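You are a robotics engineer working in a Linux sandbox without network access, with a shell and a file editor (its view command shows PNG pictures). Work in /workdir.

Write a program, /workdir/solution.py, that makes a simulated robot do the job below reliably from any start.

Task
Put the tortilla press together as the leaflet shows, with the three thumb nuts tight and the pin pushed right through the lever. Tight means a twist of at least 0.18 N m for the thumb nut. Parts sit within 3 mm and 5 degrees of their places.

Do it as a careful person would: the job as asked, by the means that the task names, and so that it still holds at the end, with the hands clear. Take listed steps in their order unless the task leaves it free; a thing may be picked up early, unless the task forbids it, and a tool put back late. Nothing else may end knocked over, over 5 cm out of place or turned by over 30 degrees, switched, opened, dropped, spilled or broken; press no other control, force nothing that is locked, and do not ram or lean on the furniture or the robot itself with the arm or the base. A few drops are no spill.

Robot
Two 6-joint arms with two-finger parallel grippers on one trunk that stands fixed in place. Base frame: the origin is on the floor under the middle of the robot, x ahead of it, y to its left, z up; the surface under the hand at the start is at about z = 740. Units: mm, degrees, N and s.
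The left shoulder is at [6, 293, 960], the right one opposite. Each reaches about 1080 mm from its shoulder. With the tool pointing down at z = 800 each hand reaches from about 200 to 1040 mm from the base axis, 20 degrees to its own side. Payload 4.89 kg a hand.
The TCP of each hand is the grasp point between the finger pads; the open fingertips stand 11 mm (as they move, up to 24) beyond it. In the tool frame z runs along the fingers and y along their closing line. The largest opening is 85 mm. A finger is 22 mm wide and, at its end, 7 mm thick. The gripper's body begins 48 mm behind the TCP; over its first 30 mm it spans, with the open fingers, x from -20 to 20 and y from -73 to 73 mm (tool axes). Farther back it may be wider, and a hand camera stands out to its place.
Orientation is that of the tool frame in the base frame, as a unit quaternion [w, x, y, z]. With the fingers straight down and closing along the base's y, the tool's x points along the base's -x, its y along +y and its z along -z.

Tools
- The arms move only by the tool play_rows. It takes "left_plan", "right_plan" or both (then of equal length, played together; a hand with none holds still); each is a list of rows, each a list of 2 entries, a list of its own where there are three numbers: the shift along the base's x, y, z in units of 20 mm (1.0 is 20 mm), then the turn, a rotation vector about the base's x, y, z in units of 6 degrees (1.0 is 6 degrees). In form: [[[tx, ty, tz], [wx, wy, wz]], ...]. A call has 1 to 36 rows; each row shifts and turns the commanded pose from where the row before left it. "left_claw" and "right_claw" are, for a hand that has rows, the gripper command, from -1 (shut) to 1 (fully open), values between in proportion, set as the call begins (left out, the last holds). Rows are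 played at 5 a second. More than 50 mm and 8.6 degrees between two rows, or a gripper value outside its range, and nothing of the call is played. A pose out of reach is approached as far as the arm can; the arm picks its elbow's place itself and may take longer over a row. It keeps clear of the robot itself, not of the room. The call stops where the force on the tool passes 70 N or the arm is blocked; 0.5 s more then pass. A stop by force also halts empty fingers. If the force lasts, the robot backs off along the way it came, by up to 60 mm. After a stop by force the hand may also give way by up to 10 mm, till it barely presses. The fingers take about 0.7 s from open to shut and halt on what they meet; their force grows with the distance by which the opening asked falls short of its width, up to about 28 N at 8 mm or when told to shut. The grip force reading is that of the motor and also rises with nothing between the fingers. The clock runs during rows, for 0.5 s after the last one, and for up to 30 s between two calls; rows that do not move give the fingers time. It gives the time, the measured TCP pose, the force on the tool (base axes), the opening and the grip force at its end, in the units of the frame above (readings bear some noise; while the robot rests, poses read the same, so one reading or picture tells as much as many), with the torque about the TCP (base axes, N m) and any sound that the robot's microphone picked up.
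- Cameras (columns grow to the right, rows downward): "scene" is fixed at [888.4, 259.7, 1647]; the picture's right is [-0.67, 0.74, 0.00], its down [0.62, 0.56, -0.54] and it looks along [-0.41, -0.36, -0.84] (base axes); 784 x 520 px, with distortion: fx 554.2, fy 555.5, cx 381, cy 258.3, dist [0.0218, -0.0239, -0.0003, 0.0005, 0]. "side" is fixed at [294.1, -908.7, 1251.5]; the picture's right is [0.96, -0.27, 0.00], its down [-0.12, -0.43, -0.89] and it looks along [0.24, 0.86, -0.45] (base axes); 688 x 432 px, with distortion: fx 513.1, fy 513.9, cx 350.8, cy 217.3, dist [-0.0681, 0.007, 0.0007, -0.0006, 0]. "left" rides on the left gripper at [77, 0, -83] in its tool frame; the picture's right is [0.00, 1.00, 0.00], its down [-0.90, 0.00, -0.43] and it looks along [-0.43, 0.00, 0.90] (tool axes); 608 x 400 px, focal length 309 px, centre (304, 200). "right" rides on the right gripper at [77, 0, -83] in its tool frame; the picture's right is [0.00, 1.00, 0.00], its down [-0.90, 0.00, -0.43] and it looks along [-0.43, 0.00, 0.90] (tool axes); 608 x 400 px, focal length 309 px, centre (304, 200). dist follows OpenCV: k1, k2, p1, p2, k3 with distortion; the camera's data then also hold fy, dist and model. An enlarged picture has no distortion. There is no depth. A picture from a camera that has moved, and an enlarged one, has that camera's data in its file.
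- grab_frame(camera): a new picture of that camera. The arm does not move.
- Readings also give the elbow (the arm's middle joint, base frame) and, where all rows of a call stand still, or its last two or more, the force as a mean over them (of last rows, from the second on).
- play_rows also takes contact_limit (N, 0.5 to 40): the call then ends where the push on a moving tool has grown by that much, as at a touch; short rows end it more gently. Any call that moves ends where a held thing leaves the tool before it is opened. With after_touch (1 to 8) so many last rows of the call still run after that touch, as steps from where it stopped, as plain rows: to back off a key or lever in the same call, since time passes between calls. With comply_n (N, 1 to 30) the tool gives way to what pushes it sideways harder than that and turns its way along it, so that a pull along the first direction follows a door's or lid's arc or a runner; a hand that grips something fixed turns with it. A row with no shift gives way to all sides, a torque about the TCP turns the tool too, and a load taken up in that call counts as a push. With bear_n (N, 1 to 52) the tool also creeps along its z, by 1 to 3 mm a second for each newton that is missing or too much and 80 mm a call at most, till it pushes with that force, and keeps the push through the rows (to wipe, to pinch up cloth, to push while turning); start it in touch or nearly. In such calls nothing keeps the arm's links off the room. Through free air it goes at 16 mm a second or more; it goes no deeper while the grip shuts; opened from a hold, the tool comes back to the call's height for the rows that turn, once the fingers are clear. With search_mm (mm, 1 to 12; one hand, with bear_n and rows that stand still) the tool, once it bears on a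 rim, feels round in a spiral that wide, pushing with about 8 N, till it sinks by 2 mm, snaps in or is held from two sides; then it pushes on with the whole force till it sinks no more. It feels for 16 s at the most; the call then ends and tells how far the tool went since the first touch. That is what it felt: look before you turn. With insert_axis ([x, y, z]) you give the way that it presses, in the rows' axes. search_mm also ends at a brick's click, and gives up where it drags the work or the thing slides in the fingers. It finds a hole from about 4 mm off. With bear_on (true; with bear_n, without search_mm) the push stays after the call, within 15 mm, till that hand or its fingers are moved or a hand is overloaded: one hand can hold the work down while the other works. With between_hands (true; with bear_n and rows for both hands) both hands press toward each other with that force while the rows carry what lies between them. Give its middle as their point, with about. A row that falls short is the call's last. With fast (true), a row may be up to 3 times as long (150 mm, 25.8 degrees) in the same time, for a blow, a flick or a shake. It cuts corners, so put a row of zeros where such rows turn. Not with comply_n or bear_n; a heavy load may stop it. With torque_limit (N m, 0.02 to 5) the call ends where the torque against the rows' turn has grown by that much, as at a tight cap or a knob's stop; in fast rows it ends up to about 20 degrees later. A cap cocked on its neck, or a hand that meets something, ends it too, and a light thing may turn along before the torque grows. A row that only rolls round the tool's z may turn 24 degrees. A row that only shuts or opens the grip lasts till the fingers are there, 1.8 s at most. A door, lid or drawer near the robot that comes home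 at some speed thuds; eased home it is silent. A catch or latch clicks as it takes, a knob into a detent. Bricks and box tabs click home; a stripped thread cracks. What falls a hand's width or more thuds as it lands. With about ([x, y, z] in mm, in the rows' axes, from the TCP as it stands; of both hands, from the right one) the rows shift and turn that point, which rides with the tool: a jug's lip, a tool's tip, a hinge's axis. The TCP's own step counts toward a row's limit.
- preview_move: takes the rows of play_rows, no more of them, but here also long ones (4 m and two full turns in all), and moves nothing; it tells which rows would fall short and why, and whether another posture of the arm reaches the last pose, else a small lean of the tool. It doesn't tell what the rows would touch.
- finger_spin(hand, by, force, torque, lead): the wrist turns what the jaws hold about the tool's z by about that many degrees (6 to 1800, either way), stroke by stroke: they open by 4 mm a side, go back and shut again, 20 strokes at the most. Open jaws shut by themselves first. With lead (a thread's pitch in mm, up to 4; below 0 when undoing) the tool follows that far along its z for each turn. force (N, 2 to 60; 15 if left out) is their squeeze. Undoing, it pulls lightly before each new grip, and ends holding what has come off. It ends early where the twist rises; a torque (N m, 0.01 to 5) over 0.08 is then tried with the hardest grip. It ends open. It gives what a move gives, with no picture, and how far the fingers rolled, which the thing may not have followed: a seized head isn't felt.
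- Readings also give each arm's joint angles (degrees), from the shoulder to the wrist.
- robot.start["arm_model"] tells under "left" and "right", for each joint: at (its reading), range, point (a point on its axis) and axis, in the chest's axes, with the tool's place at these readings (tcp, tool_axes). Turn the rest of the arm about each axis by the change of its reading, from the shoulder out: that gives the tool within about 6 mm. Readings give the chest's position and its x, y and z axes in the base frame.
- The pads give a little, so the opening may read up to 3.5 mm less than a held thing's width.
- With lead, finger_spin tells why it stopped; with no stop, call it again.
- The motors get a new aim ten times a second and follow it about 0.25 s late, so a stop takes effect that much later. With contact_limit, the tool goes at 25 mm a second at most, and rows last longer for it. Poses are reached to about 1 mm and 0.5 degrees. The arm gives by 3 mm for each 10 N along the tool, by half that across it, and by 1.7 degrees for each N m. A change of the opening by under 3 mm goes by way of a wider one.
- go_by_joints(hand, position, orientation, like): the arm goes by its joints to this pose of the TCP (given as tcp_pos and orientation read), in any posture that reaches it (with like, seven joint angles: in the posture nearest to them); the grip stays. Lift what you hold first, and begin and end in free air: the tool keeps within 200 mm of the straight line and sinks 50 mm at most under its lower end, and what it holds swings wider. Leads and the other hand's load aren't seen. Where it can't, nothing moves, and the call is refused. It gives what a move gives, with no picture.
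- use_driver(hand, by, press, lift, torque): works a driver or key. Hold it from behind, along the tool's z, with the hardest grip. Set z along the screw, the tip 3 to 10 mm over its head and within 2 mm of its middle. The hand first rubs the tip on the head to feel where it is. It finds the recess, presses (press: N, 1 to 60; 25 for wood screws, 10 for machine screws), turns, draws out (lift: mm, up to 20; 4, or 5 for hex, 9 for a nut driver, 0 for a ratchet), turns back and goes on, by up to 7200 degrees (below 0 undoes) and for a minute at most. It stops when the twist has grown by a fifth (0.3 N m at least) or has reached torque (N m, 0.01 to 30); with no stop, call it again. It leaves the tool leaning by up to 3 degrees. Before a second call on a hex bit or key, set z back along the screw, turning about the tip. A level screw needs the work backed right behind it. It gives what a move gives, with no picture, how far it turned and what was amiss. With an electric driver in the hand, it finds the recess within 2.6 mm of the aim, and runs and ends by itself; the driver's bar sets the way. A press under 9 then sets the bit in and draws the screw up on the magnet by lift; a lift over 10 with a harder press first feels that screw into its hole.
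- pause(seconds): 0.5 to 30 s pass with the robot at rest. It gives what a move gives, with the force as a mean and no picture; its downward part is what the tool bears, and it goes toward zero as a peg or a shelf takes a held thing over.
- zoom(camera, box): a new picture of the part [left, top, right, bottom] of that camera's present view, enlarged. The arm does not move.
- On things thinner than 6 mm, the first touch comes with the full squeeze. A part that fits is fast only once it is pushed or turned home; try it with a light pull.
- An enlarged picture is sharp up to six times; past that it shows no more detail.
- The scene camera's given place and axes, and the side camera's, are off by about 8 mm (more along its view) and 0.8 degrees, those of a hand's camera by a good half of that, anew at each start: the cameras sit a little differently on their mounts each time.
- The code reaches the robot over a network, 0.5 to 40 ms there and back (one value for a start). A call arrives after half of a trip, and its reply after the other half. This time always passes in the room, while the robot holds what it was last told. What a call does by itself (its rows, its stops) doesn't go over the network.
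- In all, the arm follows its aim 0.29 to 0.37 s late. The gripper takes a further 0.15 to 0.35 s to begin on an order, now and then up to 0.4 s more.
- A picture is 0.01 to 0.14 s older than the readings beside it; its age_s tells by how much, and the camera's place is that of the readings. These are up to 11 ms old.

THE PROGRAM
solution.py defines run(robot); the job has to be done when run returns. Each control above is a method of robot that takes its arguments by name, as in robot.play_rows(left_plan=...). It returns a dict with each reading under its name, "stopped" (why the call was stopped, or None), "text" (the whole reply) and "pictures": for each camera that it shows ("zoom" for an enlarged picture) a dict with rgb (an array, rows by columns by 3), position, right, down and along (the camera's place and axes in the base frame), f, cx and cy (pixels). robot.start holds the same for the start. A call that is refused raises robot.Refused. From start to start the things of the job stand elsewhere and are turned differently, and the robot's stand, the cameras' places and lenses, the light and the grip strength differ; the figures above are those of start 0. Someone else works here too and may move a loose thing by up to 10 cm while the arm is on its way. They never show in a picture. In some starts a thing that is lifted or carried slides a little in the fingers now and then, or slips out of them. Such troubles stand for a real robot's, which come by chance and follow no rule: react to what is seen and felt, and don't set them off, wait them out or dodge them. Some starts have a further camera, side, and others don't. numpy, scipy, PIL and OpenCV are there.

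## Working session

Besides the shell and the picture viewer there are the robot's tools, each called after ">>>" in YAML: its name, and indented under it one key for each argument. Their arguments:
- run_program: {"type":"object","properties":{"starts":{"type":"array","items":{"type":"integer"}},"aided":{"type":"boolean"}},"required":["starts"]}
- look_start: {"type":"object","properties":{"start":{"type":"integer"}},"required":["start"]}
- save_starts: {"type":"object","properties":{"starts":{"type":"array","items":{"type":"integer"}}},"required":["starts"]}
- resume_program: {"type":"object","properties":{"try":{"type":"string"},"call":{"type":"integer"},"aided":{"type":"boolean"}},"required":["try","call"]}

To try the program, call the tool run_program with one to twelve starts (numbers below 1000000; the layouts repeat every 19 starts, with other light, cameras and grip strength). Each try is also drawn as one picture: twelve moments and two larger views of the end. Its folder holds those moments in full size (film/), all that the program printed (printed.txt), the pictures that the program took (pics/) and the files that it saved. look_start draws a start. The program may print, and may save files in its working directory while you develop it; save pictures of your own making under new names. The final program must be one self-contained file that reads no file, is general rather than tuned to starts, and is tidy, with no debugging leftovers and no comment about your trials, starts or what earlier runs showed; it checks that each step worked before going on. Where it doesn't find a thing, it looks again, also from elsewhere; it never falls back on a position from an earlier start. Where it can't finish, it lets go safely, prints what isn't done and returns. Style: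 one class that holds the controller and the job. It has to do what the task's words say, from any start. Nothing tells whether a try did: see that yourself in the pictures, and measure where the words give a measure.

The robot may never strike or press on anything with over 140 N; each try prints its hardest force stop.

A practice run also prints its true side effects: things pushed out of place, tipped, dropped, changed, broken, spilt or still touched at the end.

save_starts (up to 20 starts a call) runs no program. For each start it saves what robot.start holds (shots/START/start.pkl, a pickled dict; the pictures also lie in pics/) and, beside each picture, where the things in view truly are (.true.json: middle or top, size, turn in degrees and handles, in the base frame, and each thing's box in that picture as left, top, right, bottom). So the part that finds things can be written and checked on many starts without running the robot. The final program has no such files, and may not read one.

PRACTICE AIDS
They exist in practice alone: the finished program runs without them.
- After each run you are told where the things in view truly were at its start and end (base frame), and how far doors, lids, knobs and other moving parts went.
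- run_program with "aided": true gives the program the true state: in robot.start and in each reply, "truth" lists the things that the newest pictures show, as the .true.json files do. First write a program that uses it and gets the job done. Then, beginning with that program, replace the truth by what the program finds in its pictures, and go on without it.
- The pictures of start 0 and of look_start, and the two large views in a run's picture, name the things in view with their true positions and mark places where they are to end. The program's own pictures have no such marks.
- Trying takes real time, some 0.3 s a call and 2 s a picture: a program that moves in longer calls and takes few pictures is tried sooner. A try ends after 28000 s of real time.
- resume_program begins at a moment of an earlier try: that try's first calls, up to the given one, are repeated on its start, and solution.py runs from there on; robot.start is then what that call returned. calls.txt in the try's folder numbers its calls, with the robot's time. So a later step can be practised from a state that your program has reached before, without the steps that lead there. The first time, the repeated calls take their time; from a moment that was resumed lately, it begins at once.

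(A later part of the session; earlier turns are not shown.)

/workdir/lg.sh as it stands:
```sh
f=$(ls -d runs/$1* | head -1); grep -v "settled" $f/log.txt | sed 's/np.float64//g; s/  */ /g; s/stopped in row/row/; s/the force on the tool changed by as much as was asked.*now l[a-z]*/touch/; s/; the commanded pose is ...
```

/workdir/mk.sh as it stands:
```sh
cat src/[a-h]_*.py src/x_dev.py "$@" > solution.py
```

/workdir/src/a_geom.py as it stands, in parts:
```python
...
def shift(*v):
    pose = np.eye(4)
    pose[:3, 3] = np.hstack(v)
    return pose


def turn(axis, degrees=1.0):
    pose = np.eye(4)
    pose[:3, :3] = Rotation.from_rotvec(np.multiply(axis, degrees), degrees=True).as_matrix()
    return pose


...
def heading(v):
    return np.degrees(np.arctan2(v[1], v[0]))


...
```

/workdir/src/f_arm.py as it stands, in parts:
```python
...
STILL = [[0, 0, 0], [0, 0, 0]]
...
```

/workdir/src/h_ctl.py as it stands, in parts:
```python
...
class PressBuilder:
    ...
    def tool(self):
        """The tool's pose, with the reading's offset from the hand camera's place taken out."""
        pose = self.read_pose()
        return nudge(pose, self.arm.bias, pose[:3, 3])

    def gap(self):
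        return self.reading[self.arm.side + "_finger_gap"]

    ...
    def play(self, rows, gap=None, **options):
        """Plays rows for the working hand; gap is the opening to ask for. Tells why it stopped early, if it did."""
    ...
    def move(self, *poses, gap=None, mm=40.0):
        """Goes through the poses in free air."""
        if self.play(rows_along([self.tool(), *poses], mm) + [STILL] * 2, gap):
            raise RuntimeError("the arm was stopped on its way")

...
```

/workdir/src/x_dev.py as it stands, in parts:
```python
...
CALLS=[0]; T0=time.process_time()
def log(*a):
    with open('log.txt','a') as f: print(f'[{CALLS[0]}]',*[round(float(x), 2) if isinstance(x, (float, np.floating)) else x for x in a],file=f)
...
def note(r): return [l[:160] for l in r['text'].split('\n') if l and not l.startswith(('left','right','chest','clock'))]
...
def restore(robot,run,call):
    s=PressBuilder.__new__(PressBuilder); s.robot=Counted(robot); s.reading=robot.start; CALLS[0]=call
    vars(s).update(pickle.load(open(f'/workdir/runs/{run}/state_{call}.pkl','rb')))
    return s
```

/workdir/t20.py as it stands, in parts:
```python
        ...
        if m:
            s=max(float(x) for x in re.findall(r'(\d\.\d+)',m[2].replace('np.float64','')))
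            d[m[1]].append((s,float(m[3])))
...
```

```bash
cd /workdir && for r in 56 59 68; do echo == $r; X="press \[|seek|before|grip |slide" W=190 sh lg.sh 026_start$r | sed -n '/ROUND first nut 1/,$p' | sed -n '/tighten/,$p' | head -24; done;  X="press \[|seek|before|grip |slide" W=190 sh lg.sh 026_start47 | grep -A4 tighten | head -20
```

```text
== 56
[152] tighten first nut yaw 60 0.21 height 0.48
[229] stop row 5 (right hand): the torque grew by the amount asked [604.04 15.43 826.09] [-0.2, 0.0, 0.5] 26.9
[231] spin 36 ['fingers rolled: 50.0', 'strokes: 1']
[233] stop row 4 (right hand): the torque grew by the amount asked [603.14 14.83 826.09] [0.7, -1.0, 1.0] 27.1
[235] spin 37 ['fingers rolled: 50.0', 'strokes: 1']
[237] stop row 4 (right hand): the torque grew by the amount asked [603.64 15.63 826.59] [0.9, -0.2, 0.8] 27.4
[239] spin 38 ['fingers rolled: 50.0', 'strokes: 1']
[241] stop row 4 (right hand): the torque grew by the amount asked [603.64 15.63 826.49] [-0.5, 0.5, -0.2] 27.0
[243] spin 39 ['fingers rolled: 50.0', 'strokes: 1']
[245] stop row 4 (right hand): the torque grew by the amount asked [603.44 15.33 825.29] [0.5, -0.2, 0.3] 27.1
[247] spin 40 ['fingers rolled: 50.0', 'strokes: 1']
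[249] stop row 4 (right hand): the torque grew by the amount asked [603.84 15.83 826.09] [0.3, 0.4, -0.2] 27.3
[251] spin 41 ['fingers rolled: 50.0', 'strokes: 1']
[253] stop row 4 (right hand): the torque grew by the amount asked [603.14 15.33 826.49] [0.0, -0.2, -0.7] 27.0
[255] spin 42 ['fingers rolled: 50.0', 'strokes: 2']
[257] stop row 4 (right hand): the torque grew by the amount asked [604.04 16.03 826.09] [0.7, -1.2, 0.2] 27.1
[259] spin 43 ['fingers rolled: 50.0', 'strokes: 1']
[261] stop row 4 (right hand): the torque grew by the amount asked [603.64 15.73 825.99] [-0.8, 0.7, -0.6] 26.9
[263] spin 44 ['fingers rolled: 50.0', 'strokes: 1']
[265] stop row 4 (right hand): the torque grew by the amount asked [603.34 15.83 825.79] [-0.4, -0.6, -0.4] 27.2
[267] spin 45 ['fingers rolled: 50.0', 'strokes: 1']
[269] stop row 4 (right hand): the torque grew by the amount asked [602.94 15.53 826.49] [-0.1, 0.3, -0.5] 27.3
[271] spin 46 ['fingers rolled: 50.0', 'strokes: 2']
[273] stop row 4 (right hand): the torque grew by the amount asked [603.24 15.83 826.09] [-0.5, 0.6, 0.1] 27.4
== 59
[153] tighten first nut yaw 60 0.21 height 0.25
[230] stop row 5 (right hand): the torque grew by the amount asked [607.65 13.49 826.82] [1.1, 0.8, -0.2] 26.6
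[232] spin 36 ['fingers rolled: 50.0', 'strokes: 1']
[234] stop row 4 (right hand): the torque grew by the amount asked [607.05 13.29 826.12] [0.8, 0.5, 0.3] 27.2
[236] spin 37 ['fingers rolled: 50.0', 'strokes: 2']
[238] stop row 4 (right hand): the torque grew by the amount asked [606.75 13.09 826.22] [0.1, 1.0, 0.4] 27.1
[240] spin 38 ['fingers rolled: 50.0', 'strokes: 2']
[242] stop row 4 (right hand): the torque grew by the amount asked [606.45 12.89 826.52] [-0.8, 0.1, 0.1] 27.1
[244] spin 39 ['fingers rolled: 50.0', 'strokes: 1']
[246] stop row 4 (right hand): the torque grew by the amount asked [606.95 13.09 827.02] [-1.1, 0.9, 0.9] 27.2
[248] spin 40 ['fingers rolled: 50.0', 'strokes: 1']
[250] stop row 4 (right hand): the torque grew by the amount asked [607.75 13.79 826.42] [-0.1, -1.3, 0.9] 27.2
[252] spin 41 ['fingers rolled: 50.0', 'strokes: 1']
[254] stop row 4 (right hand): the torque grew by the amount asked [606.95 13.59 826.82] [-0.4, 1.1, 0.6] 27.5
[256] spin 42 ['fingers rolled: 50.0', 'strokes: 1']
[258] stop row 4 (right hand): the torque grew by the amount asked [606.95 13.19 827.02] [-1.2, 0.3, 1.5] 27.1
[260] spin 43 ['fingers rolled: 50.0', 'strokes: 1']
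[262] stop row 4 (right hand): the torque grew by the amount asked [607.05 13.49 826.72] [0.4, -0.2, 0.5] 27.3
[264] spin 44 ['fingers rolled: 50.0', 'strokes: 1']
[266] stop row 4 (right hand): the torque grew by the amount asked [606.85 12.99 826.12] [0.3, -0.2, 0.5] 27.0
[268] spin 45 ['fingers rolled: 50.0', 'strokes: 1']
[270] stop row 4 (right hand): the torque grew by the amount asked [606.95 13.69 826.72] [-0.1, 0.5, -0.5] 27.3
[272] spin 46 ['fingers rolled: 50.0', 'strokes: 1']
[274] stop row 4 (right hand): the torque grew by the amount asked [607.25 13.79 826.92] [-0.2, -0.7, 0.2] 27.4
== 68
[211] tighten first nut yaw -120 0.22 height 0.26
[287] stop row 5 (right hand): the torque grew by the amount asked [587.5 53.01 825.92] [-0.6, 0.3, -0.3] 26.8
[289] spin 36 ['fingers rolled: 50.0', 'strokes: 1']
[291] stop row 4 (right hand): the torque grew by the amount asked [587.2 52.71 825.82] [0.6, -0.2, 0.9] 27.0
[293] spin 37 ['fingers rolled: 50.0', 'strokes: 1']
[295] stop row 4 (right hand): the torque grew by the amount asked [587. 52.51 825.82] [-0.4, 0.4, -0.1] 27.3
[297] spin 38 ['fingers rolled: 50.0', 'strokes: 1']
[299] stop row 4 (right hand): the torque grew by the amount asked [587.1 52.81 825.02] [0.0, 1.0, -0.2] 27.3
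[301] spin 39 ['fingers rolled: 50.0', 'strokes: 1']
[303] stop row 4 (right hand): the torque grew by the amount asked [587.1 53.11 825.42] [-0.5, 0.7, 0.5] 27.4
[305] spin 40 ['fingers rolled: 50.0', 'strokes: 1']
[307] stop row 4 (right hand): the torque grew by the amount asked [587.4 53.31 826.42] [0.5, 0.8, 0.8] 27.2
[309] spin 41 ['fingers rolled: 50.0', 'strokes: 1']
[311] stop row 4 (right hand): the torque grew by the amount asked [587. 53.31 826.52] [-0.8, 0.2, 0.8] 27.4
[313] spin 42 ['fingers rolled: 50.0', 'strokes: 1']
[315] stop row 4 (right hand): the torque grew by the amount asked [587.4 54.01 826.62] [-0.6, 0.4, 0.0] 27.2
[317] spin 43 ['fingers rolled: 50.0', 'strokes: 1']
[319] stop row 4 (right hand): the torque grew by the amount asked [586.5 52.81 825.72] [-0.2, -0.5, -0.7] 27.0
[321] spin 44 ['fingers rolled: 50.0', 'strokes: 1']
[323] stop row 4 (right hand): the torque grew by the amount asked [587.2 54.01 825.82] [0.0, 1.4, 1.2] 27.5
[325] spin 45 ['fingers rolled: 50.0', 'strokes: 2']
[327] stop row 4 (right hand): the torque grew by the amount asked [586.6 52.91 826.02] [0.1, 0.7, 1.1] 27.2
[329] spin 46 ['fingers rolled: 50.0', 'strokes: 1']
[331] stop row 4 (right hand): the torque grew by the amount asked [587.3 53.61 826.22] [-0.1, 1.0, 0.0] 27.0
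[149] tighten first nut yaw 60 0.22 height 0.64
[226] stop row 4 (right hand): the torque grew by the amount asked [733.36 78.98 826.2 ] [1.1, 0.9, 0.6] 27.7
[228] spin 36 ['fingers rolled: 9.0', 'strokes: 2', 'stopped: the twist at the wrist rose to the torque asked for']
[229] ROUND first nut 3 right
[234] base [619. 76.2 740.2][ 0. -0. 1.] [ 0.03 -0.2 0.05]
--
[304] tighten second nut yaw 120 1.14 height 0.62
[383] stop row 4 (right hand): the torque grew by the amount asked [507.09 133.93 811.09] [-1.1, -0.7, 0.5] 27.8
[385] spin 36 ['fingers rolled: 9.0', 'strokes: 2', 'stopped: the twist at the wrist rose to the torque asked for']
[386] ROUND second nut 3 right
[391] base [618.3 76.4 740.2][-0. 0. 1.3] [-0.06 -0.08 0.04]
--
[428] tighten third nut yaw 120 1.54 height 0.74
[505] stop row 5 (right hand): the torque grew by the amount asked [508.46 13.65 810.75] [-0.6, -1.0, 1.2] 27.1
[507] spin 36 ['fingers rolled: 9.0', 'strokes: 2', 'stopped: the twist at the wrist rose to the torque asked for']
[508] ROUND third nut 3 right
[513] base [617.3 76.1 740.2][ 0. -0. 1.3] [-0.05 0.03 -0.02]
```

```bash
cd /workdir && ls runs/026_start56/state*; grep -h "spin" runs/02[345]*/log.txt | sed 's/.*spin//' | sort | uniq -c | sort -rn | head -20; cat > exp6.py <<'E'
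def run(robot):
    s=restore(robot,'026_start56',143); s.arm=s.arms[0]; CALLS[0]=229
    def rd(t):
        r=s.reading; log(t,round(heading(-s.tool()[:3,0]),1),s.tool()[:3,3],'gap',s.gap(),'grip',r['right_gripper_force'],'T',r['right_torque'],'F',r['right_contact_force'],r['stopped'])
    rd('start'); home=s.tool()
    s.play([STILL]*4,0); rd('still'); log(s.reading['text'][:1500])
    for k in range(8):
        s.play([[[0,0,0],[0,0,-0.7]]]+[STILL]*4,0); rd('turn')
    for dz,tq in ((0,0.3),(0,0.26),(0,0.22),(-2.5,0.3),(-2.5,0.35),(-4.5,0.3),(-4.5,0.4)):
        s.play([STILL]*3,38); s.move(shift(0,0,dz)@turn(Z,0)@shift(home[:3,3])@turn(Z,30)@shift(-home[:3,3])@home)
        s.reading=robot.finger_spin(hand='right',by=50,lead=1.0,torque=tq,force=60); rd(f'spin {dz} {tq}'); log(note(s.reading))
    for k in range(8):
        s.play([[[0,0,0],[0,0,-0.7]]]+[STILL]*4,0); rd('turn')
E
sh mk.sh exp6.py
```

```text
runs/026_start56/state_107.pkl
runs/026_start56/state_116.pkl
runs/026_start56/state_143.pkl
runs/026_start56/state_305.pkl
runs/026_start56/state_46.pkl
runs/026_start56/state_539.pkl
runs/026_start56/state_72.pkl
runs/026_start56/state_775.pkl
runs/026_start56/state_81.pkl
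     10  36 ['fingers rolled: 30.0', 'strokes: 2', 'stopped: the twist at the wrist rose to the torque asked for']
      6  37 ['fingers rolled: 50.0', 'strokes: 2']
      5  36 ['fingers rolled: 9.0', 'strokes: 2', 'stopped: the twist at the wrist rose to the torque asked for']
      5  36 ['fingers rolled: 50.0', 'strokes: 2']
      3  41 ['fingers rolled: 50.0', 'strokes: 1']
      3  40 ['fingers rolled: 50.0', 'strokes: 1']
      3  39 ['fingers rolled: 50.0', 'strokes: 2']
      3  38 ['fingers rolled: 50.0', 'strokes: 2']
      2  52 ['fingers rolled: 50.0', 'strokes: 2']
      2  44 ['fingers rolled: 50.0', 'strokes: 1']
      2  43 ['fingers rolled: 50.0', 'strokes: 1']
      2  42 ['fingers rolled: 50.0', 'strokes: 1']
      2  39 ['fingers rolled: 50.0', 'strokes: 1']
      2  38 ['fingers rolled: 50.0', 'strokes: 1']
      2  36 ['fingers rolled: 8.0', 'strokes: 2', 'stopped: the twist at the wrist rose to the torque asked for']
      2  36 ['fingers rolled: 31.0', 'strokes: 2', 'stopped: the twist at the wrist rose to the torque asked for']
      1  9 ['fingers rolled: 50.0', 'strokes: 2']
      1  8 ['fingers rolled: 50.0', 'strokes: 1']
      1  7 ['fingers rolled: 50.0', 'strokes: 1']
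      1  6 ['fingers rolled: 50.0', 'strokes: 1']
```

>>> resume_program:
  try: "026_start56"
  call: 229

```text
refused: try: one of 025_start53, 025_start41, 025_start63, 026_start47, 026_start54, 026_start60, 026_start48, 026_start55, 026_start46, 026_start50, 026_start52, 026_start72
```

```bash
cd /workdir && for d in runs/02[3456]*; do echo $d $(grep -h "spin" $d/log.txt | awk '{ if ($0 ~ /asked/) {printf "%s%s/%s ", $1, n+0, $6; n=0} else n++ } END {print "left", n+0}'); done; grep -E "ROUND|tighten" runs/025_start41/log.txt runs/025_start63/log.txt | grep nut | cut -c1-120
```

```text
runs/023_start40 [231]2/36.0', left 0
runs/024_start38 [219]0/30.0', left 0
runs/024_start43 [275]0/19.0', left 0
runs/024_start44 [266]0/9.0', left 0
runs/025_start39 [229]0/36.0', [409]0/30.0', [533]0/7.0', left 0
runs/025_start41 [233]0/18.0', [484]20/16.0', [698]4/8.0', left 0
runs/025_start42 [288]0/30.0', [454]0/30.0', [579]0/31.0', left 0
runs/025_start45 [233]0/30.0', [396]0/30.0', [534]0/30.0', left 0
runs/025_start49 [236]0/8.0', [396]0/8.0', left 0
runs/025_start51 [288]0/31.0', [453]0/9.0', [582]0/9.0', left 0
runs/025_start53 [227]0/26.0', [386]0/30.0', [510]0/30.0', left 0
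runs/025_start57 [259]0/9.0', [421]0/9.0', [553]0/9.0', left 0
runs/025_start62 [299]2/0.0', [502]0/30.0', [625]0/30.0', left 0
runs/025_start63 [454]52/31.0', [669]9/37.0', [816]6/36.0', left 0
runs/026_start46 [231]0/30.0', [428]0/30.0', [557]0/30.0', left 0
runs/026_start47 [228]0/9.0', [385]0/9.0', [507]0/9.0', left 0
runs/026_start48 [235]0/7.0', [399]0/29.0', [522]0/39.0', left 0
runs/026_start50 [227]0/40.0', [381]0/30.0', left 0
runs/026_start52 [266]0/9.0', [425]0/9.0', [549]0/9.0', left 0
runs/026_start54 [231]0/7.0', [397]0/7.0', [520]0/7.0', left 0
runs/026_start55 [261]0/30.0', [423]0/30.0', [553]0/30.0', left 0
runs/026_start56 left 131
runs/026_start59 left 141
runs/026_start60 [233]0/26.0', [388]0/9.0', [539]0/35.0', left 0
runs/026_start68 left 129
runs/026_start72 left 0
runs/025_start41/log.txt:[114] ROUND first nut 1 left
runs/025_start41/log.txt:[144] ROUND first nut 2 right
runs/025_start41/log.txt:[153]   tighten first nut yaw 50 0.2 height 0.23
runs/025_start41/log.txt:[234] ROUND first nut 3 right
runs/025_start41/log.txt:[276] ROUND second nut 1 right
runs/025_start41/log.txt:[301] ROUND second nut 2 right
runs/025_start41/log.txt:[310]   tighten second nut yaw 120 1.41 height 1.05
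runs/025_start41/log.txt:[464] ROUND second nut 3 right
runs/025_start41/log.txt:[473]   tighten second nut yaw 120 1.41 height -4.91
runs/025_start41/log.txt:[485] ROUND second nut 4 right
runs/025_start41/log.txt:[494] ROUND third nut 1 right
runs/025_start41/log.txt:[519] ROUND third nut 2 left
runs/025_start41/log.txt:[567] ROUND third nut 3 right
runs/025_start41/log.txt:[593] ROUND third nut 4 right
runs/025_start41/log.txt:[602]   tighten third nut yaw -60 1.49 height 0.76
runs/025_start41/log.txt:[699] ROUND third nut 5 right
runs/025_start63/log.txt:[115] ROUND first nut 1 left
runs/025_start63/log.txt:[146] ROUND first nut 2 right
runs/025_start63/log.txt:[155]   tighten first nut yaw -110 0.2 height 0.31
runs/025_start63/log.txt:[309] ROUND first nut 3 right
runs/025_start63/log.txt:[318]   tighten first nut yaw -110 0.2 height -5.8
runs/025_start63/log.txt:[455] ROUND first nut 4 right
runs/025_start63/log.txt:[516] ROUND second nut 1 right
runs/025_start63/log.txt:[543] ROUND second nut 2 right
runs/025_start63/log.txt:[552]   tighten second nut yaw -60 1.34 height 0.37
runs/025_start63/log.txt:[670] ROUND second nut 3 right
runs/025_start63/log.txt:[679] ROUND third nut 1 right
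runs/025_start63/log.txt:[703] ROUND third nut 2 right
runs/025_start63/log.txt:[712]   tighten third nut yaw -60 1.36 height 0.39
runs/025_start63/log.txt:[817] ROUND third nut 3 right
```

```bash
cd /workdir && grep -E "^\[(23[0-9]|32[0-9])\]" runs/025_start63/log.txt | cut -c1-200 | sed 's/stopped in.*measured one//' | head -8; cat > exp6.py <<'E'
def run(robot):
    s=restore(robot,'025_start63',146); s.arm=s.arms[0]; CALLS[0]=232
    def rd(t):
        r=s.reading; log(t,round(heading(-s.tool()[:3,0]),1),s.tool()[:3,3],'gap',s.gap(),'grip',r['right_gripper_force'],'T',r['right_torque'],'F',r['right_contact_force'],r['stopped'])
    rd('start'); home=s.tool()
    s.play([STILL]*4,0); rd('still'); log(s.reading['text'][:1500])
    for k in range(12):
        s.play([[[0,0,0],[0,0,-0.7]]]+[STILL]*4,0); rd('turn')
    for dz,tq in ((0,0.3),(0,0.26),(0,0.22),(-2.5,0.3),(-2.5,0.35),(-4.5,0.3),(-4.5,0.4)):
        s.play([STILL]*3,38); s.move(shift(0,0,dz)@shift(home[:3,3])@turn(Z,30)@shift(-home[:3,3])@home)
        s.reading=robot.finger_spin(hand='right',by=50,lead=1.0,torque=tq,force=60); rd(f'spin {dz} {tq}'); log(note(s.reading))
    for k in range(10):
        s.play([[[0,0,0],[0,0,-0.7]]]+[STILL]*4,0); rd('turn')
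E
sh mk.sh exp6.py
```

```text
[231]   spin 35 ['fingers rolled: 50.0', 'strokes: 1']
[233]     stop  [506.75   1.97 826.03] [0.8, -0.3, -0.2] 28.0
[235]   spin 36 ['fingers rolled: 50.0', 'strokes: 1']
[237]     stop  [506.75   1.67 825.83] [-0.4, -0.1, -0.2] 27.7
[239]   spin 37 ['fingers rolled: 50.0', 'strokes: 2']
[321]   before first nut 0.73 [-0.12  0.06  0.34 -1.71  0.67 -0.41]
[321]     settled 0 [ 0.11 -0.68 -0.   -0.14 -0.35 -0.21]
[323]     settled 1 [-0.49  0.42 -0.15  0.12  0.33 -0.21]
```

>>> resume_program:
  try: "025_start63"
  call: 232

```text
start 63: the program ran to its end; ended at 651 s after 44 calls; force stops 0; side effects: press nut is still touched; picture: runs/027_start63/film.png
truly, at the start (base frame, mm): tortilla press base middle [620.0, -16.0, 773.0], turned 81.0 degrees; pressing plate middle [554.0, 220.0, 774.0], turned -90.0 degrees; hinge block middle [716.0, 220.0, 754.0], turned -90.0 degrees; lever fork middle [767.0, -276.0, 788.0], turned -175.0 degrees; press lever middle [598.0, -355.0, 759.0], turned -92.0 degrees; lever pin middle [659.0, -227.0, 766.0], turned 177.0 degrees; thumb nut middle [558.0, -198.0, 756.0], turned 56.0 degrees; thumb nut middle [599.0, -293.0, 756.0], turned 155.0 degrees; thumb nut middle [418.0, -290.0, 748.0], turned 40.0 degrees; notched parts board middle [617.0, -261.0, 753.0], turned -93.0 degrees; plain parts board middle [601.0, 220.0, 744.0], turned -90.0 degrees
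truly, at the end (base frame, mm): tortilla press base middle [615.0, -16.0, 773.0], turned 81.0 degrees; pressing plate middle [610.0, -14.0, 791.0], turned 81.0 degrees; hinge block middle [716.0, 220.0, 754.0], turned -90.0 degrees; lever fork middle [767.0, -276.0, 788.0], turned -175.0 degrees; press lever middle [598.0, -355.0, 759.0], turned -92.0 degrees; lever pin middle [659.0, -227.0, 766.0], turned 177.0 degrees; thumb nut middle [503.0, 2.0, 801.0], turned 80.0 degrees; thumb nut middle [599.0, -293.0, 756.0], turned 155.0 degrees; thumb nut middle [418.0, -290.0, 748.0], turned 40.0 degrees; plain parts board middle [601.0, 220.0, 744.0], turned -90.0 degrees; notched parts board middle [617.0, -261.0, 753.0], turned -93.0 degrees; press leaflet middle [961.0, -28.0, 873.0], turned -91.0 degrees
```

```bash
cd /workdir && sed 's/np.float64//g' runs/027_start63/log.txt | cut -c1-210
```

```text
[232] start 71.5 [505.46   2.28 824.46] gap 36.3 grip 0.1 T [-0.01, -0.01, -0.01] F [0.5, 0.1, -1.0] None
[233] still 71.5 [504.86   2.48 824.56] gap 27.6 grip 20.7 T [-0.01, 0.05, -0.02] F [-1.8, 0.1, -0.1] None
[233] clock: 525.5
left_tcp_pos: [470.0, 489.5, 1070.3]
left_orientation: [0.002, 0.003, 1.0, -0.003]
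left_contact_force: [-0.7, -1.0, 0.5]
left_mean force: [0.13, 0.23, 0.03]
left_torque: [0.01, 0.01, 0.0]
left_finger_gap: 85.3
left_gripper_force: 0.1
left_joint angles: [-28.6, -12.8, 0.0, 111.9, 99.1, 89.7, -29.1]
left_elbow: [-18.6, 369.9, 1373.9]
right_tcp_pos: [504.0, 2.6, 824.5]
right_orientation: [-0.005, -0.584, 0.812, 0.004]
right_contact_force: [-1.8, 0.1, -0.1]
right_mean force: [-2.07, 0.66, 0.56]
right_torque: [-0.01, 0.05, -0.02]
right_finger_gap: 27.6
right_gripper_force: 20.7
right_joint angles: [30.8, 29.5, 0.0, 102.6, 131.5, 89.6, -40.7]
right_elbow: [234.8, -309.8, 1332.9]
right joints allow a turn about the tool's z of: [210.0, -130.0]
chest position: [-0.2, -0.0, 960.0]
chest axes: [[1.0, 0.0, 0.0001], [0.0, 1.0, 0.0], [-0.0001, 0.0, 1.0]]
[234] turn 67.4 [504.46   1.58 824.76] gap 27.2 grip 21.2 T [0.04, 0.02, 0.01] F [-4.7, 0.5, 0.2] None
[235] turn 63.4 [504.66   2.08 824.46] gap 27.2 grip 20.7 T [0.02, 0.04, 0.2] F [-5.1, 1.9, 0.9] None
[236] turn 59.7 [504.66   1.98 824.46] gap 27.6 grip 20.5 T [0.01, 0.08, 0.26] F [-5.4, 1.0, -0.3] None
[237] turn 55.1 [504.76   2.18 824.36] gap 27.7 grip 20.5 T [0.02, 0.05, 0.24] F [-4.4, 2.1, 0.5] None
[238] turn 50.9 [504.86   2.28 824.46] gap 27.7 grip 20.4 T [0.01, 0.02, 0.22] F [-3.1, 2.0, -0.3] None
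[239] turn 46.5 [504.56   1.98 824.46] gap 27.7 grip 20.1 T [0.03, -0.02, 0.12] F [-3.3, 2.4, 0.5] None
[240] turn 42.0 [504.76   2.28 824.46] gap 27.6 grip 20.6 T [-0.01, 0.0, 0.07] F [-1.8, 2.6, -0.5] None
[241] turn 38.0 [505.46   2.48 824.46] gap 27.0 grip 20.7 T [0.05, 0.01, 0.0] F [-2.9, 1.7, 0.2] None
[242] turn 33.9 [504.96   1.98 824.46] gap 27.0 grip 20.8 T [0.06, 0.02, 0.23] F [-3.1, 1.4, 0.5] None
[243] turn 30.0 [504.56   2.18 824.66] gap 27.3 grip 20.6 T [-0.07, -0.04, 0.29] F [-2.6, 2.7, -0.1] None
[244] turn 25.8 [505.16   2.48 824.56] gap 27.3 grip 21.2 T [0.04, 0.04, 0.19] F [-1.3, 3.6, -0.5] None
[245] turn 21.4 [505.06   2.48 824.56] gap 28.2 grip 20.5 T [-0.01, 0.02, 0.16] F [-2.4, 2.6, -0.1] None
[247] spin 0 0.3 51.5 [504.96   2.58 824.96] gap 42.3 grip 0.0 T [-0.03, 0.0, -0.01] F [0.3, 0.4, 0.2] None
[247] ['fingers rolled: 50.0', 'strokes: 1']
[249] spin 0 0.26 91.5 [504.66   2.78 824.96] gap 42.1 grip 0.0 T [0.02, -0.02, 0.01] F [-0.2, 0.8, 1.0] the twist at the wrist rose to the torque asked for
[249] ['fingers rolled: 9.0', 'strokes: 2', 'stopped: the twist at the wrist rose to the torque asked for']
[251] spin 0 0.22 93.3 [504.36   2.18 824.16] gap 41.8 grip 0.1 T [0.0, 0.01, 0.03] F [0.2, 0.8, 0.4] the twist at the wrist rose to the torque asked for
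[251] ['fingers rolled: 1.0', 'strokes: 2', 'stopped: the twist at the wrist rose to the torque asked for']
[253] spin -2.5 0.3 51.7 [504.26   2.18 822.26] gap 42.4 grip 0.1 T [-0.02, 0.02, 0.01] F [0.1, 0.4, 0.1] None
[253] ['fingers rolled: 50.0', 'strokes: 1']
[255] spin -2.5 0.35 51.4 [504.46   2.08 821.66] gap 42.7 grip 0.0 T [0.04, 0.01, 0.0] F [0.5, 1.0, -0.9] None
[255] ['fingers rolled: 50.0', 'strokes: 1']
[257] spin -4.5 0.3 51.5 [504.16   2.18 820.16] gap 42.1 grip 0.2 T [-0.04, 0.02, 0.0] F [-0.4, -0.3, 0.3] None
[257] ['fingers rolled: 50.0', 'strokes: 1']
[259] spin -4.5 0.4 51.7 [504.16   1.78 820.56] gap 42.1 grip 0.0 T [0.0, 0.01, 0.0] F [-0.6, -0.2, -0.1] None
[259] ['fingers rolled: 50.0', 'strokes: 1']
[260] turn 47.3 [504.16   1.78 820.56] gap 28.0 grip 20.4 T [-0.03, 0.0, -0.03] F [0.0, 0.2, 0.5] None
[261] turn 43.2 [503.96   1.78 820.56] gap 27.6 grip 21.3 T [-0.03, -0.01, 0.11] F [-0.8, -0.4, -0.1] None
[262] turn 39.1 [503.96   1.78 820.56] gap 27.6 grip 20.5 T [-0.02, 0.03, 0.06] F [-0.6, 0.1, -0.3] None
[263] turn 35.0 [503.86   1.78 820.66] gap 26.8 grip 20.7 T [0.02, -0.06, 0.22] F [-0.3, -0.2, -0.2] None
[264] turn 30.8 [503.96   1.78 820.56] gap 27.5 grip 21.3 T [0.03, 0.01, 0.23] F [0.1, 0.3, -0.8] None
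[265] turn 26.4 [503.76   1.78 820.56] gap 27.5 grip 20.5 T [-0.04, -0.02, 0.22] F [-1.1, 0.2, -0.3] None
[266] turn 22.3 [503.66   1.78 820.56] gap 28.0 grip 20.8 T [0.01, -0.03, 0.14] F [-2.1, 1.6, 0.3] None
[267] turn 17.9 [504.26   1.98 820.56] gap 28.0 grip 20.8 T [-0.04, -0.03, 0.13] F [-1.3, 2.5, 0.3] None
[268] turn 13.9 [504.06   1.98 820.56] gap 27.7 grip 21.2 T [-0.08, -0.01, 0.1] F [-1.1, -0.2, 0.3] None
[269] turn 9.7 [503.96   1.98 820.56] gap 27.7 grip 21.1 T [-0.05, 0.07, 0.02] F [-1.7, 0.0, -0.6] None
```

View /workdir/runs/027_start63/film.png

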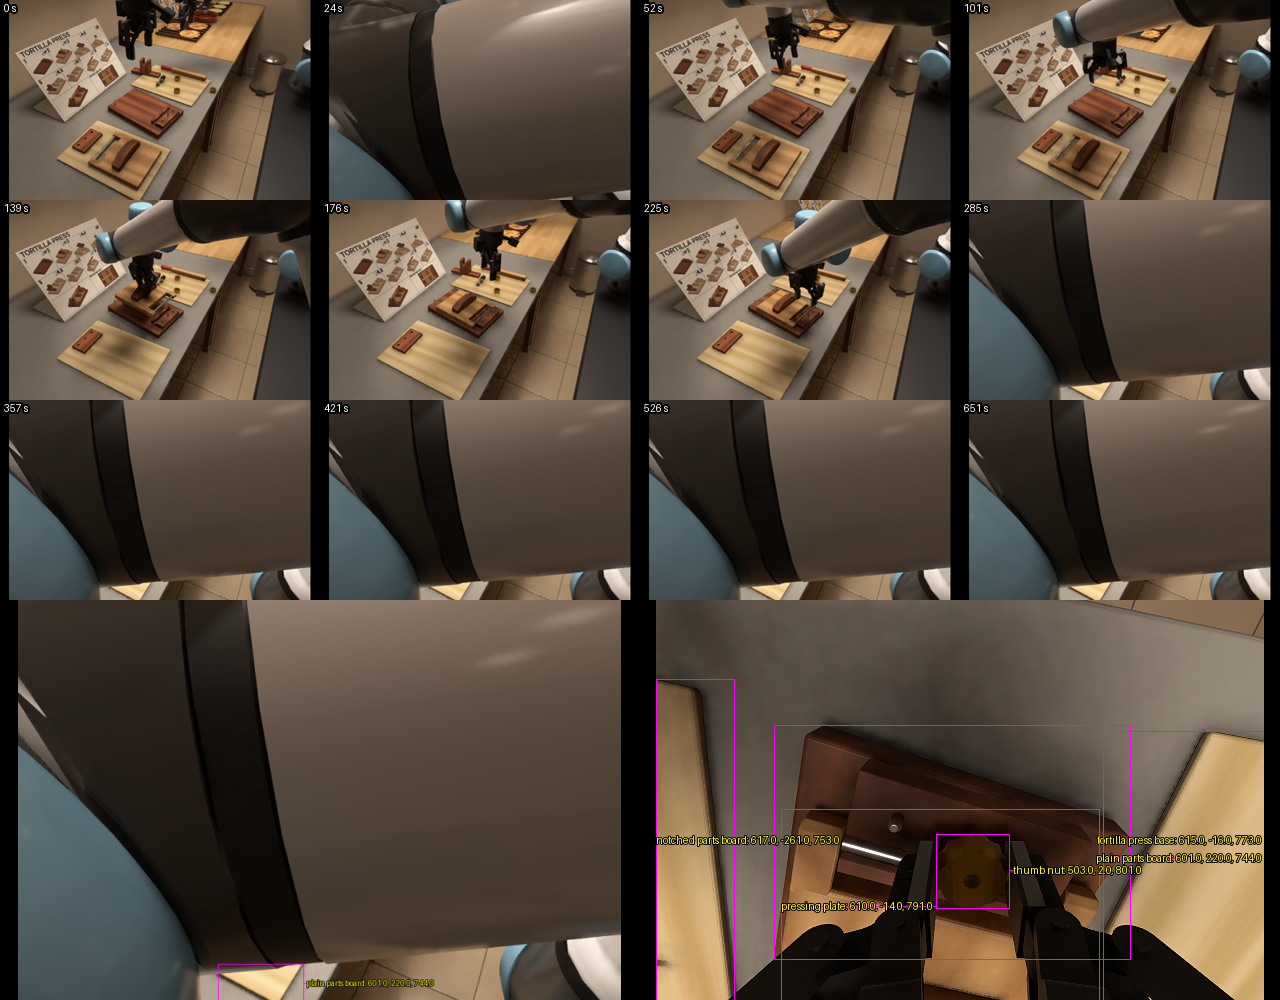

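```bash
cd /workdir && for r in 48 52; do echo == $r; X="press \[|seek|before|grip |touch" W=170 sh lg.sh 026_start$r | sed -n '/ROUND lever 1/,$p' | grep -v "find " | head -44; done
```

```text
== 48
[532] ROUND lever 1 right
[536] base [578. 80.9 739.8][ 0. -0. -0.6] [-0.09 -0.06 -0.06]
[540] misses lever along [69.02 69.02 69.03] across 337.8 
[540] grasp lever slant 0.0 askew 0.0 dislike 0.0 yaw -1.01
[549] slide [-9.35 -0.08 -0.32] [-8.02 -0.1 -2.43] turn [-0.03 -1.73 -0.41]
[553] slide [ 0.37 -0.01 2.7 ] [ 0.03 -0.01 3.2 ] turn [0. 2.58 0.05]
[556] stop row 18 (right hand): the force on the tool changed by as much as was asked; the commanded pose now [581.28 80.98 847.32] [0.7, -0.1, 0.3] 21.9
[556] pushed lever lacking 2.48 [0.7, -0.1, 0.3] [0.01, 0.09, 0.03]
[558] ROUND lever 2 right
[562] base [577.9 80.7 739.8][ 0. -0. -0.6] [-0.11 0.01 -0.06]
[566] misses lever along [-0.63 -0.63 -0.63] across 7.96 [[8.0, 0.3, 0.6], [7.9, 0.3, 0.6], [7.9, 0.6, 0.6]]
[566] grasp lever slant 0.0 askew 0.0 dislike 0.0 yaw -0.47
[577] pushed lever lacking 0.74 [0.1, 0.6, -0.4] [-0.01, 0.02, 0.0]
[579] ROUND lever 3 right
[583] base [577.7 80.8 739.8][ 0. 0. -0.5] [-0.12 -0.1 0.01]
[587] misses lever along [-0.67 -0.67 -0.68] across 1.1 [[-1.0, -0.4, 0.7], [-1.0, -0.4, 0.7], [-1.0, -0.2, 0.7]]
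[587] ROUND pin 1 right
[591] base [578.2 81.4 739.8][-0. -0. -0.6] [-0.05 0.08 -0.05]
[595] misses pin along [-206.34 -206.44] across 195.65 
[595] grasp pin slant 4.28 askew 0.0 dislike 0.0 yaw 87.52
[602] slide [ 0.41 -0.23 -1.09] [ 0.42 -0.04 -1.4 ] turn [ 0.05 3.03 -0.24]
[606] slide [-0. 0.07 -0.13] [-0. 0. -0.05] turn [ 0.02 -0.22 -0.11]
[612] pushed pin lacking 57.21 [0.0, 0.1, -0.9] [0.01, -0.01, 0.01]
[613] remedy lacking 57.41 [0.2, 0.1, -0.4] []
[614] pushed pin lacking 56.38 [0.0, -0.7, -1.1] [0.0, 0.01, 0.02]
[615] remedy lacking 56.38 [-0.4, 0.0, 0.5] []
[616] pushed pin lacking 56.06 [-0.2, 0.4, -0.3] [0.01, 0.02, 0.0]
[617] remedy lacking 56.69 [0.6, -0.1, -0.7] []
[618] pushed pin lacking 55.27 [0.4, -0.7, -0.2] [0.03, 0.01, 0.05]
[619] remedy lacking 55.49 [-0.7, 0.3, -0.9] []
[620] pushed pin lacking 53.77 [-0.8, 0.0, -0.9] [-0.01, -0.03, -0.04]
[621] TROUBLE the pin doesn't go home
[622] slide [-0.17 -1.54 0.46] [-0.17 -0.11 -1.36] turn [-0.01 -7.67 -0.09]
[622] set down pin [ 494.4 -125.3 758.8][ 0. 0. 32.3] slant 4.76
[630] ROUND lever 4 right
[635] base [577.8 81.3 739.8][ 0. 0. -0.9] [-0.28 -0.13 -0.08]
[639] misses lever along [-0.41 -0.41 -0.41] across 2.42 [[-1.6, 1.8, 0.4], [-1.4, 1.8, 0.4], [-1.5, 1.1, 0.4]]
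[639] TROUBLE the lever seems to have left its place
[640] ROUND lever 5 right
[644] base [577.4 81.6 739.8][ 0. -0. -1.1] [-0.16 -0.02 -0.09]
[648] misses lever along [-0.37 -0.36 -0.36] across 1.55 [[-1.3, 0.8, 0.4], [-1.3, 0.8, 0.4], [-1.3, 0.4, 0.4]]
[648] ROUND pin 2 right
[652] base [577.7 82.5 739.8][ 0. -0. -1.3] [ 0.01 0.21 -0.18]
[656] misses pin along [-187.21 -200.49] across 93.79 
== 52
[559] ROUND lever 1 right
[563] base [544.8 68. 740.4][ 0. -0. 8.1] [-0.01 -0.18 -0.1 ]
[567] misses lever along [77.65 77.65 77.63] across 511.35 
[567] grasp lever slant 0.0 askew 0.0 dislike 1.0 yaw -17.25
[576] slide [-1.25 0.56 0.47] [-0.06 0.18 -1.25] turn [ 0.03 0.88 -0.03]
[581] slide [0.69 0.1 0.07] [ 0.05 0.02 -0.79] turn [-0. -0.12 0.06]
[585] pushed lever lacking -1.38 [0.2, -0.7, -0.1] [0.0, -0.03, 0.03]
[587] ROUND lever 2 right
[592] base [545. 68.2 740.4][ 0. -0. 8.1] [ 0.22 -0.03 -0.04]
[596] misses lever along [0.05 0.05 0.06] across 0.53 [[0.4, 0.3, -0.1], [0.5, 0.3, -0.1], [0.4, 0.1, -0.1]]
[596] ROUND pin 1 right
[600] base [544.9 68.3 740.3][ 0. -0. 8.] [-0.17 0. -0.11]
[604] misses pin along [-190.66 -190.98] across 105.91 
[604] grasp pin slant 0.0 askew 0.0 dislike 0.0 yaw 89.68
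[614] slide [-0.43 -0.71 3.56] [-0.42 -0.05 2.69] turn [-0.09 6.92 -0.3 ]
[618] slide [-0.1 -0.03 0.08] [-0.1 -0.01 0.06] turn [-0.01 -0.04 0.16]
[622] pushed pin lacking 58.15 [-0.1, -0.4, 0.3] [-0.02, -0.03, -0.04]
[623] remedy lacking 58.93 [0.2, -0.5, -0.5] []
[624] pushed pin lacking 58.23 [0.9, 0.8, -0.5] [0.02, 0.03, 0.02]
[625] remedy lacking 58.33 [0.3, -0.2, -0.6] []
[626] pushed pin lacking 57.27 [0.1, -0.2, -0.5] [0.01, -0.03, -0.01]
[627] remedy lacking 57.37 [-0.5, 0.2, -0.4] []
[628] pushed pin lacking 55.64 [-0.7, 0.6, 0.4] [0.03, -0.01, 0.01]
[629] remedy lacking 56.35 [0.2, -0.4, -0.7] []
[630] pushed pin lacking 55.39 [0.3, -0.4, -0.2] [-0.01, 0.0, -0.02]
[631] TROUBLE the pin doesn't go home
[632] slide [ 0.02 -0.04 0.09] [ 0.01 -0. 0.05] turn [-0.02 0.09 0.2 ]
[632] set down pin [ 430.1 -126.8 763.8][ 0. 0. 32.4] slant 6.8
[640] ROUND lever 3 right
[645] base [544.4 68.4 740.3][ 0. -0. 7.8] [-0.2 -0.15 -0.17]
[649] misses lever along [-0.35 -0.35 -0.34] across 2.25 [[-0.0, 2.2, 0.3], [0.1, 2.2, 0.3], [0.1, 1.4, 0.3]]
[649] TROUBLE the lever seems to have left its place
[650] ROUND lever 4 right
[654] base [544.3 68.9 740.3][ 0. -0. 7.6] [-0.05 0.03 -0.09]
[658] misses lever along [-0.29 -0.29 -0.29] across 1.62 [[0.0, 1.6, 0.3], [0.1, 1.6, 0.3], [0.1, 1.1, 0.3]]
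[658] ROUND pin 2 right
[662] base [544.5 69.6 740.3][ 0. -0. 7.3] [ 0.14 0.16 -0.12]
[666] misses pin along [-155.59 -172.6 ] across 75.7 
[666] grasp pin slant 6.5 askew 0.0 dislike 0.8 yaw 33.11
[675] slide [0.31 0.18 0.22] [0.04 0.01 0.76] turn [ 0.02 0.2 -0.69]
[679] slide [0. 0.18 0.35] [0.02 0.02 0.57] turn [ 0.02 0.15 -0.06]
[680] TROUBLE the press is no longer where it was
[681] slide [-0.19 0.11 0.04] [-0.17 -0.01 0.2 ] turn [-0.01 -0.12 0.21]
[681] set down pin [ 428.5 -123.7 759.5][-0. -0. 22.2] slant 0.5
```

```bash
cd /workdir && for r in 46 47 54 55 60; do echo == $r; X="press \[|seek|before|grip |touch" W=150 sh lg.sh 026_start$r | grep -E "pushed|misses (pin|lever).*\[\[|remedy" | grep -v "pushed plate" | sed 's/\[[-0-9., ]*\]$//'; done
```

```text
== 46
[106] pushed block lacking 1.11 [-0.7, 0.0, 0.5] 
[141] pushed first nut lacking 1.02 [0.0, 0.8, -1.1] 
[299] pushed fork lacking 27.62 [-0.1, -0.2, 0.4] 
[301] pushed fork lacking 1.52 [-0.1, 0.7, 0.0] 
[335] pushed second nut lacking 8.32 [-0.3, 0.0, -1.5] 
[337] pushed second nut lacking 0.42 [0.4, 0.8, -0.1] 
[463] pushed third nut lacking 9.01 [-0.9, 0.2, -2.0] 
[465] pushed third nut lacking 2.21 [0.5, -0.1, 0.0] 
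[591] pushed lever lacking 0.48 [-0.7, 0.2, 0.5] 
[602] misses lever along [-0.52 -0.52 -0.53] across 1.38 [[-1.2, -0.5, 0.5], [-1.2, -0.5, 0.5], [-1.2, -0.7, 0.5]]
[651] pushed pin lacking 0.67 [0.2, 1.2, 1.3] 
[661] misses pin along [-0.52 -0.52] across 1.05 [[-0.8, -0.5, -0.1], [-1.1, -0.5, -0.1]]
[669] misses lever along [-0.85 -0.86 -0.86] across 0.89 [[-0.6, 0.6, 0.9], [-0.4, 0.6, 0.9], [-0.5, -0.6, 0.9]]
[677] misses pin along [-0.29 -0.3 ] across 1.24 [[-0.9, -0.3, -0.2], [-1.2, -0.3, -0.2]]
== 47
[103] pushed block lacking 0.62 [0.4, -0.7, 0.6] 
[138] pushed first nut lacking 1.8 [-0.3, 0.8, 0.2] 
[261] pushed fork lacking 1.86 [-0.3, 0.0, -1.0] 
[293] pushed second nut lacking 2.22 [0.7, 0.5, -0.3] 
[417] pushed third nut lacking 2.52 [1.2, 1.1, -2.2] 
[542] pushed lever lacking 0.66 [-1.2, -1.1, 0.2] 
[552] misses lever along [-0.38 -0.38 -0.38] across 1.24 [[1.1, 0.1, 0.4], [1.2, 0.1, 0.4], [1.2, -0.4, 0.4]]
[576] pushed pin lacking 0.13 [0.1, -1.0, -0.6] 
[586] misses pin along [-0.38 -0.38] across 0.55 [[0.6, -0.4, 0.0], [0.5, -0.4, 0.0]]
[594] misses lever along [-0.09 -0.09 -0.09] across 0.74 [[0.2, 0.6, 0.1], [0.4, 0.6, 0.1], [0.3, -0.6, 0.1]]
[602] misses pin along [-0.12 -0.12] across 0.59 [[0.2, -0.1, -0.5], [0.2, -0.1, -0.5]]
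== 54
[103] pushed block lacking 0.6 [0.7, 0.3, 0.0] 
[141] pushed first nut lacking 1.14 [-0.2, -0.6, -0.1] 
[269] pushed fork lacking 1.38 [-0.2, 0.2, 0.7] 
[306] pushed second nut lacking 9.89 [0.2, 0.9, -0.1] 
[308] pushed second nut lacking 1.79 [-0.2, 0.8, 0.6] 
[429] pushed third nut lacking 1.67 [0.4, 0.7, -2.0] 
[554] pushed lever lacking 24.85 [0.0, 0.1, -0.3] 
[556] pushed lever lacking -0.65 [0.2, 1.4, 0.3] 
[566] misses lever along [-0.32 -0.32 -0.33] across 5.63 [[-3.4, -3.1, 0.3], [-3.1, -3.1, 0.3], [-3.3, -4.6, 0.3]]
[576] pushed lever lacking 0.54 [0.0, -0.6, 0.1] 
[586] misses lever along [-0.25 -0.25 -0.25] across 1.32 [[0.5, -1.2, 0.3], [0.3, -1.2, 0.3], [0.4, 0.4, 0.2]]
[610] pushed pin lacking -1.46 [0.3, -1.3, -0.4] 
[620] misses pin along [-0.65 -0.65] across 0.5 [[0.3, -0.7, -0.0], [0.5, -0.7, -0.0]]
[628] misses lever along [-0.07 -0.06 -0.05] across 1.01 [[0.3, 0.2, 0.1], [0.2, 0.2, 0.1], [0.3, 1.0, 0.0]]
[636] misses pin along [-0.52 -0.52] across 0.43 [[0.1, -0.5, -0.2], [0.4, -0.5, -0.2]]
== 55
[134] pushed block lacking 1.6 [0.8, 0.0, 0.7] 
[172] pushed first nut lacking 1.31 [1.0, -0.3, 1.3] 
[293] pushed fork lacking 1.63 [0.7, -0.7, 0.5] 
[329] pushed second nut lacking 9.63 [-0.1, -0.2, -0.9] 
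[331] pushed second nut lacking 1.53 [0.3, -0.3, 0.8] 
[460] pushed third nut lacking 1.72 [0.8, -0.4, 0.3] 
[602] pushed lever lacking -0.34 [0.9, 1.4, 3.9] 
[612] misses lever along [-0.13 -0.13 -0.13] across 1.37 [[-1.4, 0.1, 0.1], [-1.4, 0.1, 0.1], [-1.4, 0.1, 0.1]]
[636] pushed pin lacking 19.95 [2.7, 0.4, -1.4] 
[637] remedy lacking 20.54 [3.2, 1.4, -0.2] 
[638] pushed pin lacking 4.24 [4.3, 1.3, -0.3] 
[639] remedy lacking 4.74 [4.5, 0.5, -0.2] 
[640] pushed pin lacking -0.1 [-0.3, 0.9, 0.6] 
[650] misses pin along [-0.08 -0.09] across 0.66 [[-0.6, -0.1, -0.2], [-0.5, -0.1, -0.2]]
[658] misses lever along [-0.34 -0.34 -0.33] across 0.76 [[-0.7, 0.1, 0.3], [-0.8, 0.1, 0.3], [-0.8, 0.1, 0.3]]
[666] misses pin along [-0.11 -0.11] across 0.62 [[-0.5, -0.1, -0.3], [-0.4, -0.1, -0.3]]
== 60
[105] pushed block lacking 1.2 [0.1, -0.5, 0.9] 
[142] pushed first nut lacking 0.71 [0.8, -0.2, 0.0] 
[266] pushed fork lacking 1.53 [-0.3, -0.5, 0.6] 
[298] pushed second nut lacking 1.05 [0.5, 0.5, -4.4] 
[444] pushed third nut lacking 9.02 [0.5, 0.0, 0.6] 
[446] pushed third nut lacking 1.02 [0.1, -0.6, 0.9] 
[574] pushed lever lacking 0.51 [-0.3, -0.1, 0.4] 
[584] misses lever along [-0.49 -0.49 -0.5 ] across 1.18 [[0.8, -0.9, 0.5], [0.7, -0.9, 0.5], [0.8, -0.5, 0.5]]
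[630] pushed pin lacking 1.46 [-0.7, -0.8, -0.4] 
[641] misses pin along [0.03 0.03] across 1.16 [[1.1, 0.0, -0.2], [1.1, 0.0, -0.2]]
[649] misses lever along [-0.28 -0.28 -0.29] across 0.88 [[0.6, -0.6, 0.3], [0.6, -0.6, 0.3], [0.6, -0.5, 0.3]]
[657] misses pin along [0.1 0.1] across 1.29 [[1.2, 0.1, -0.1], [1.3, 0.1, -0.1]]
```

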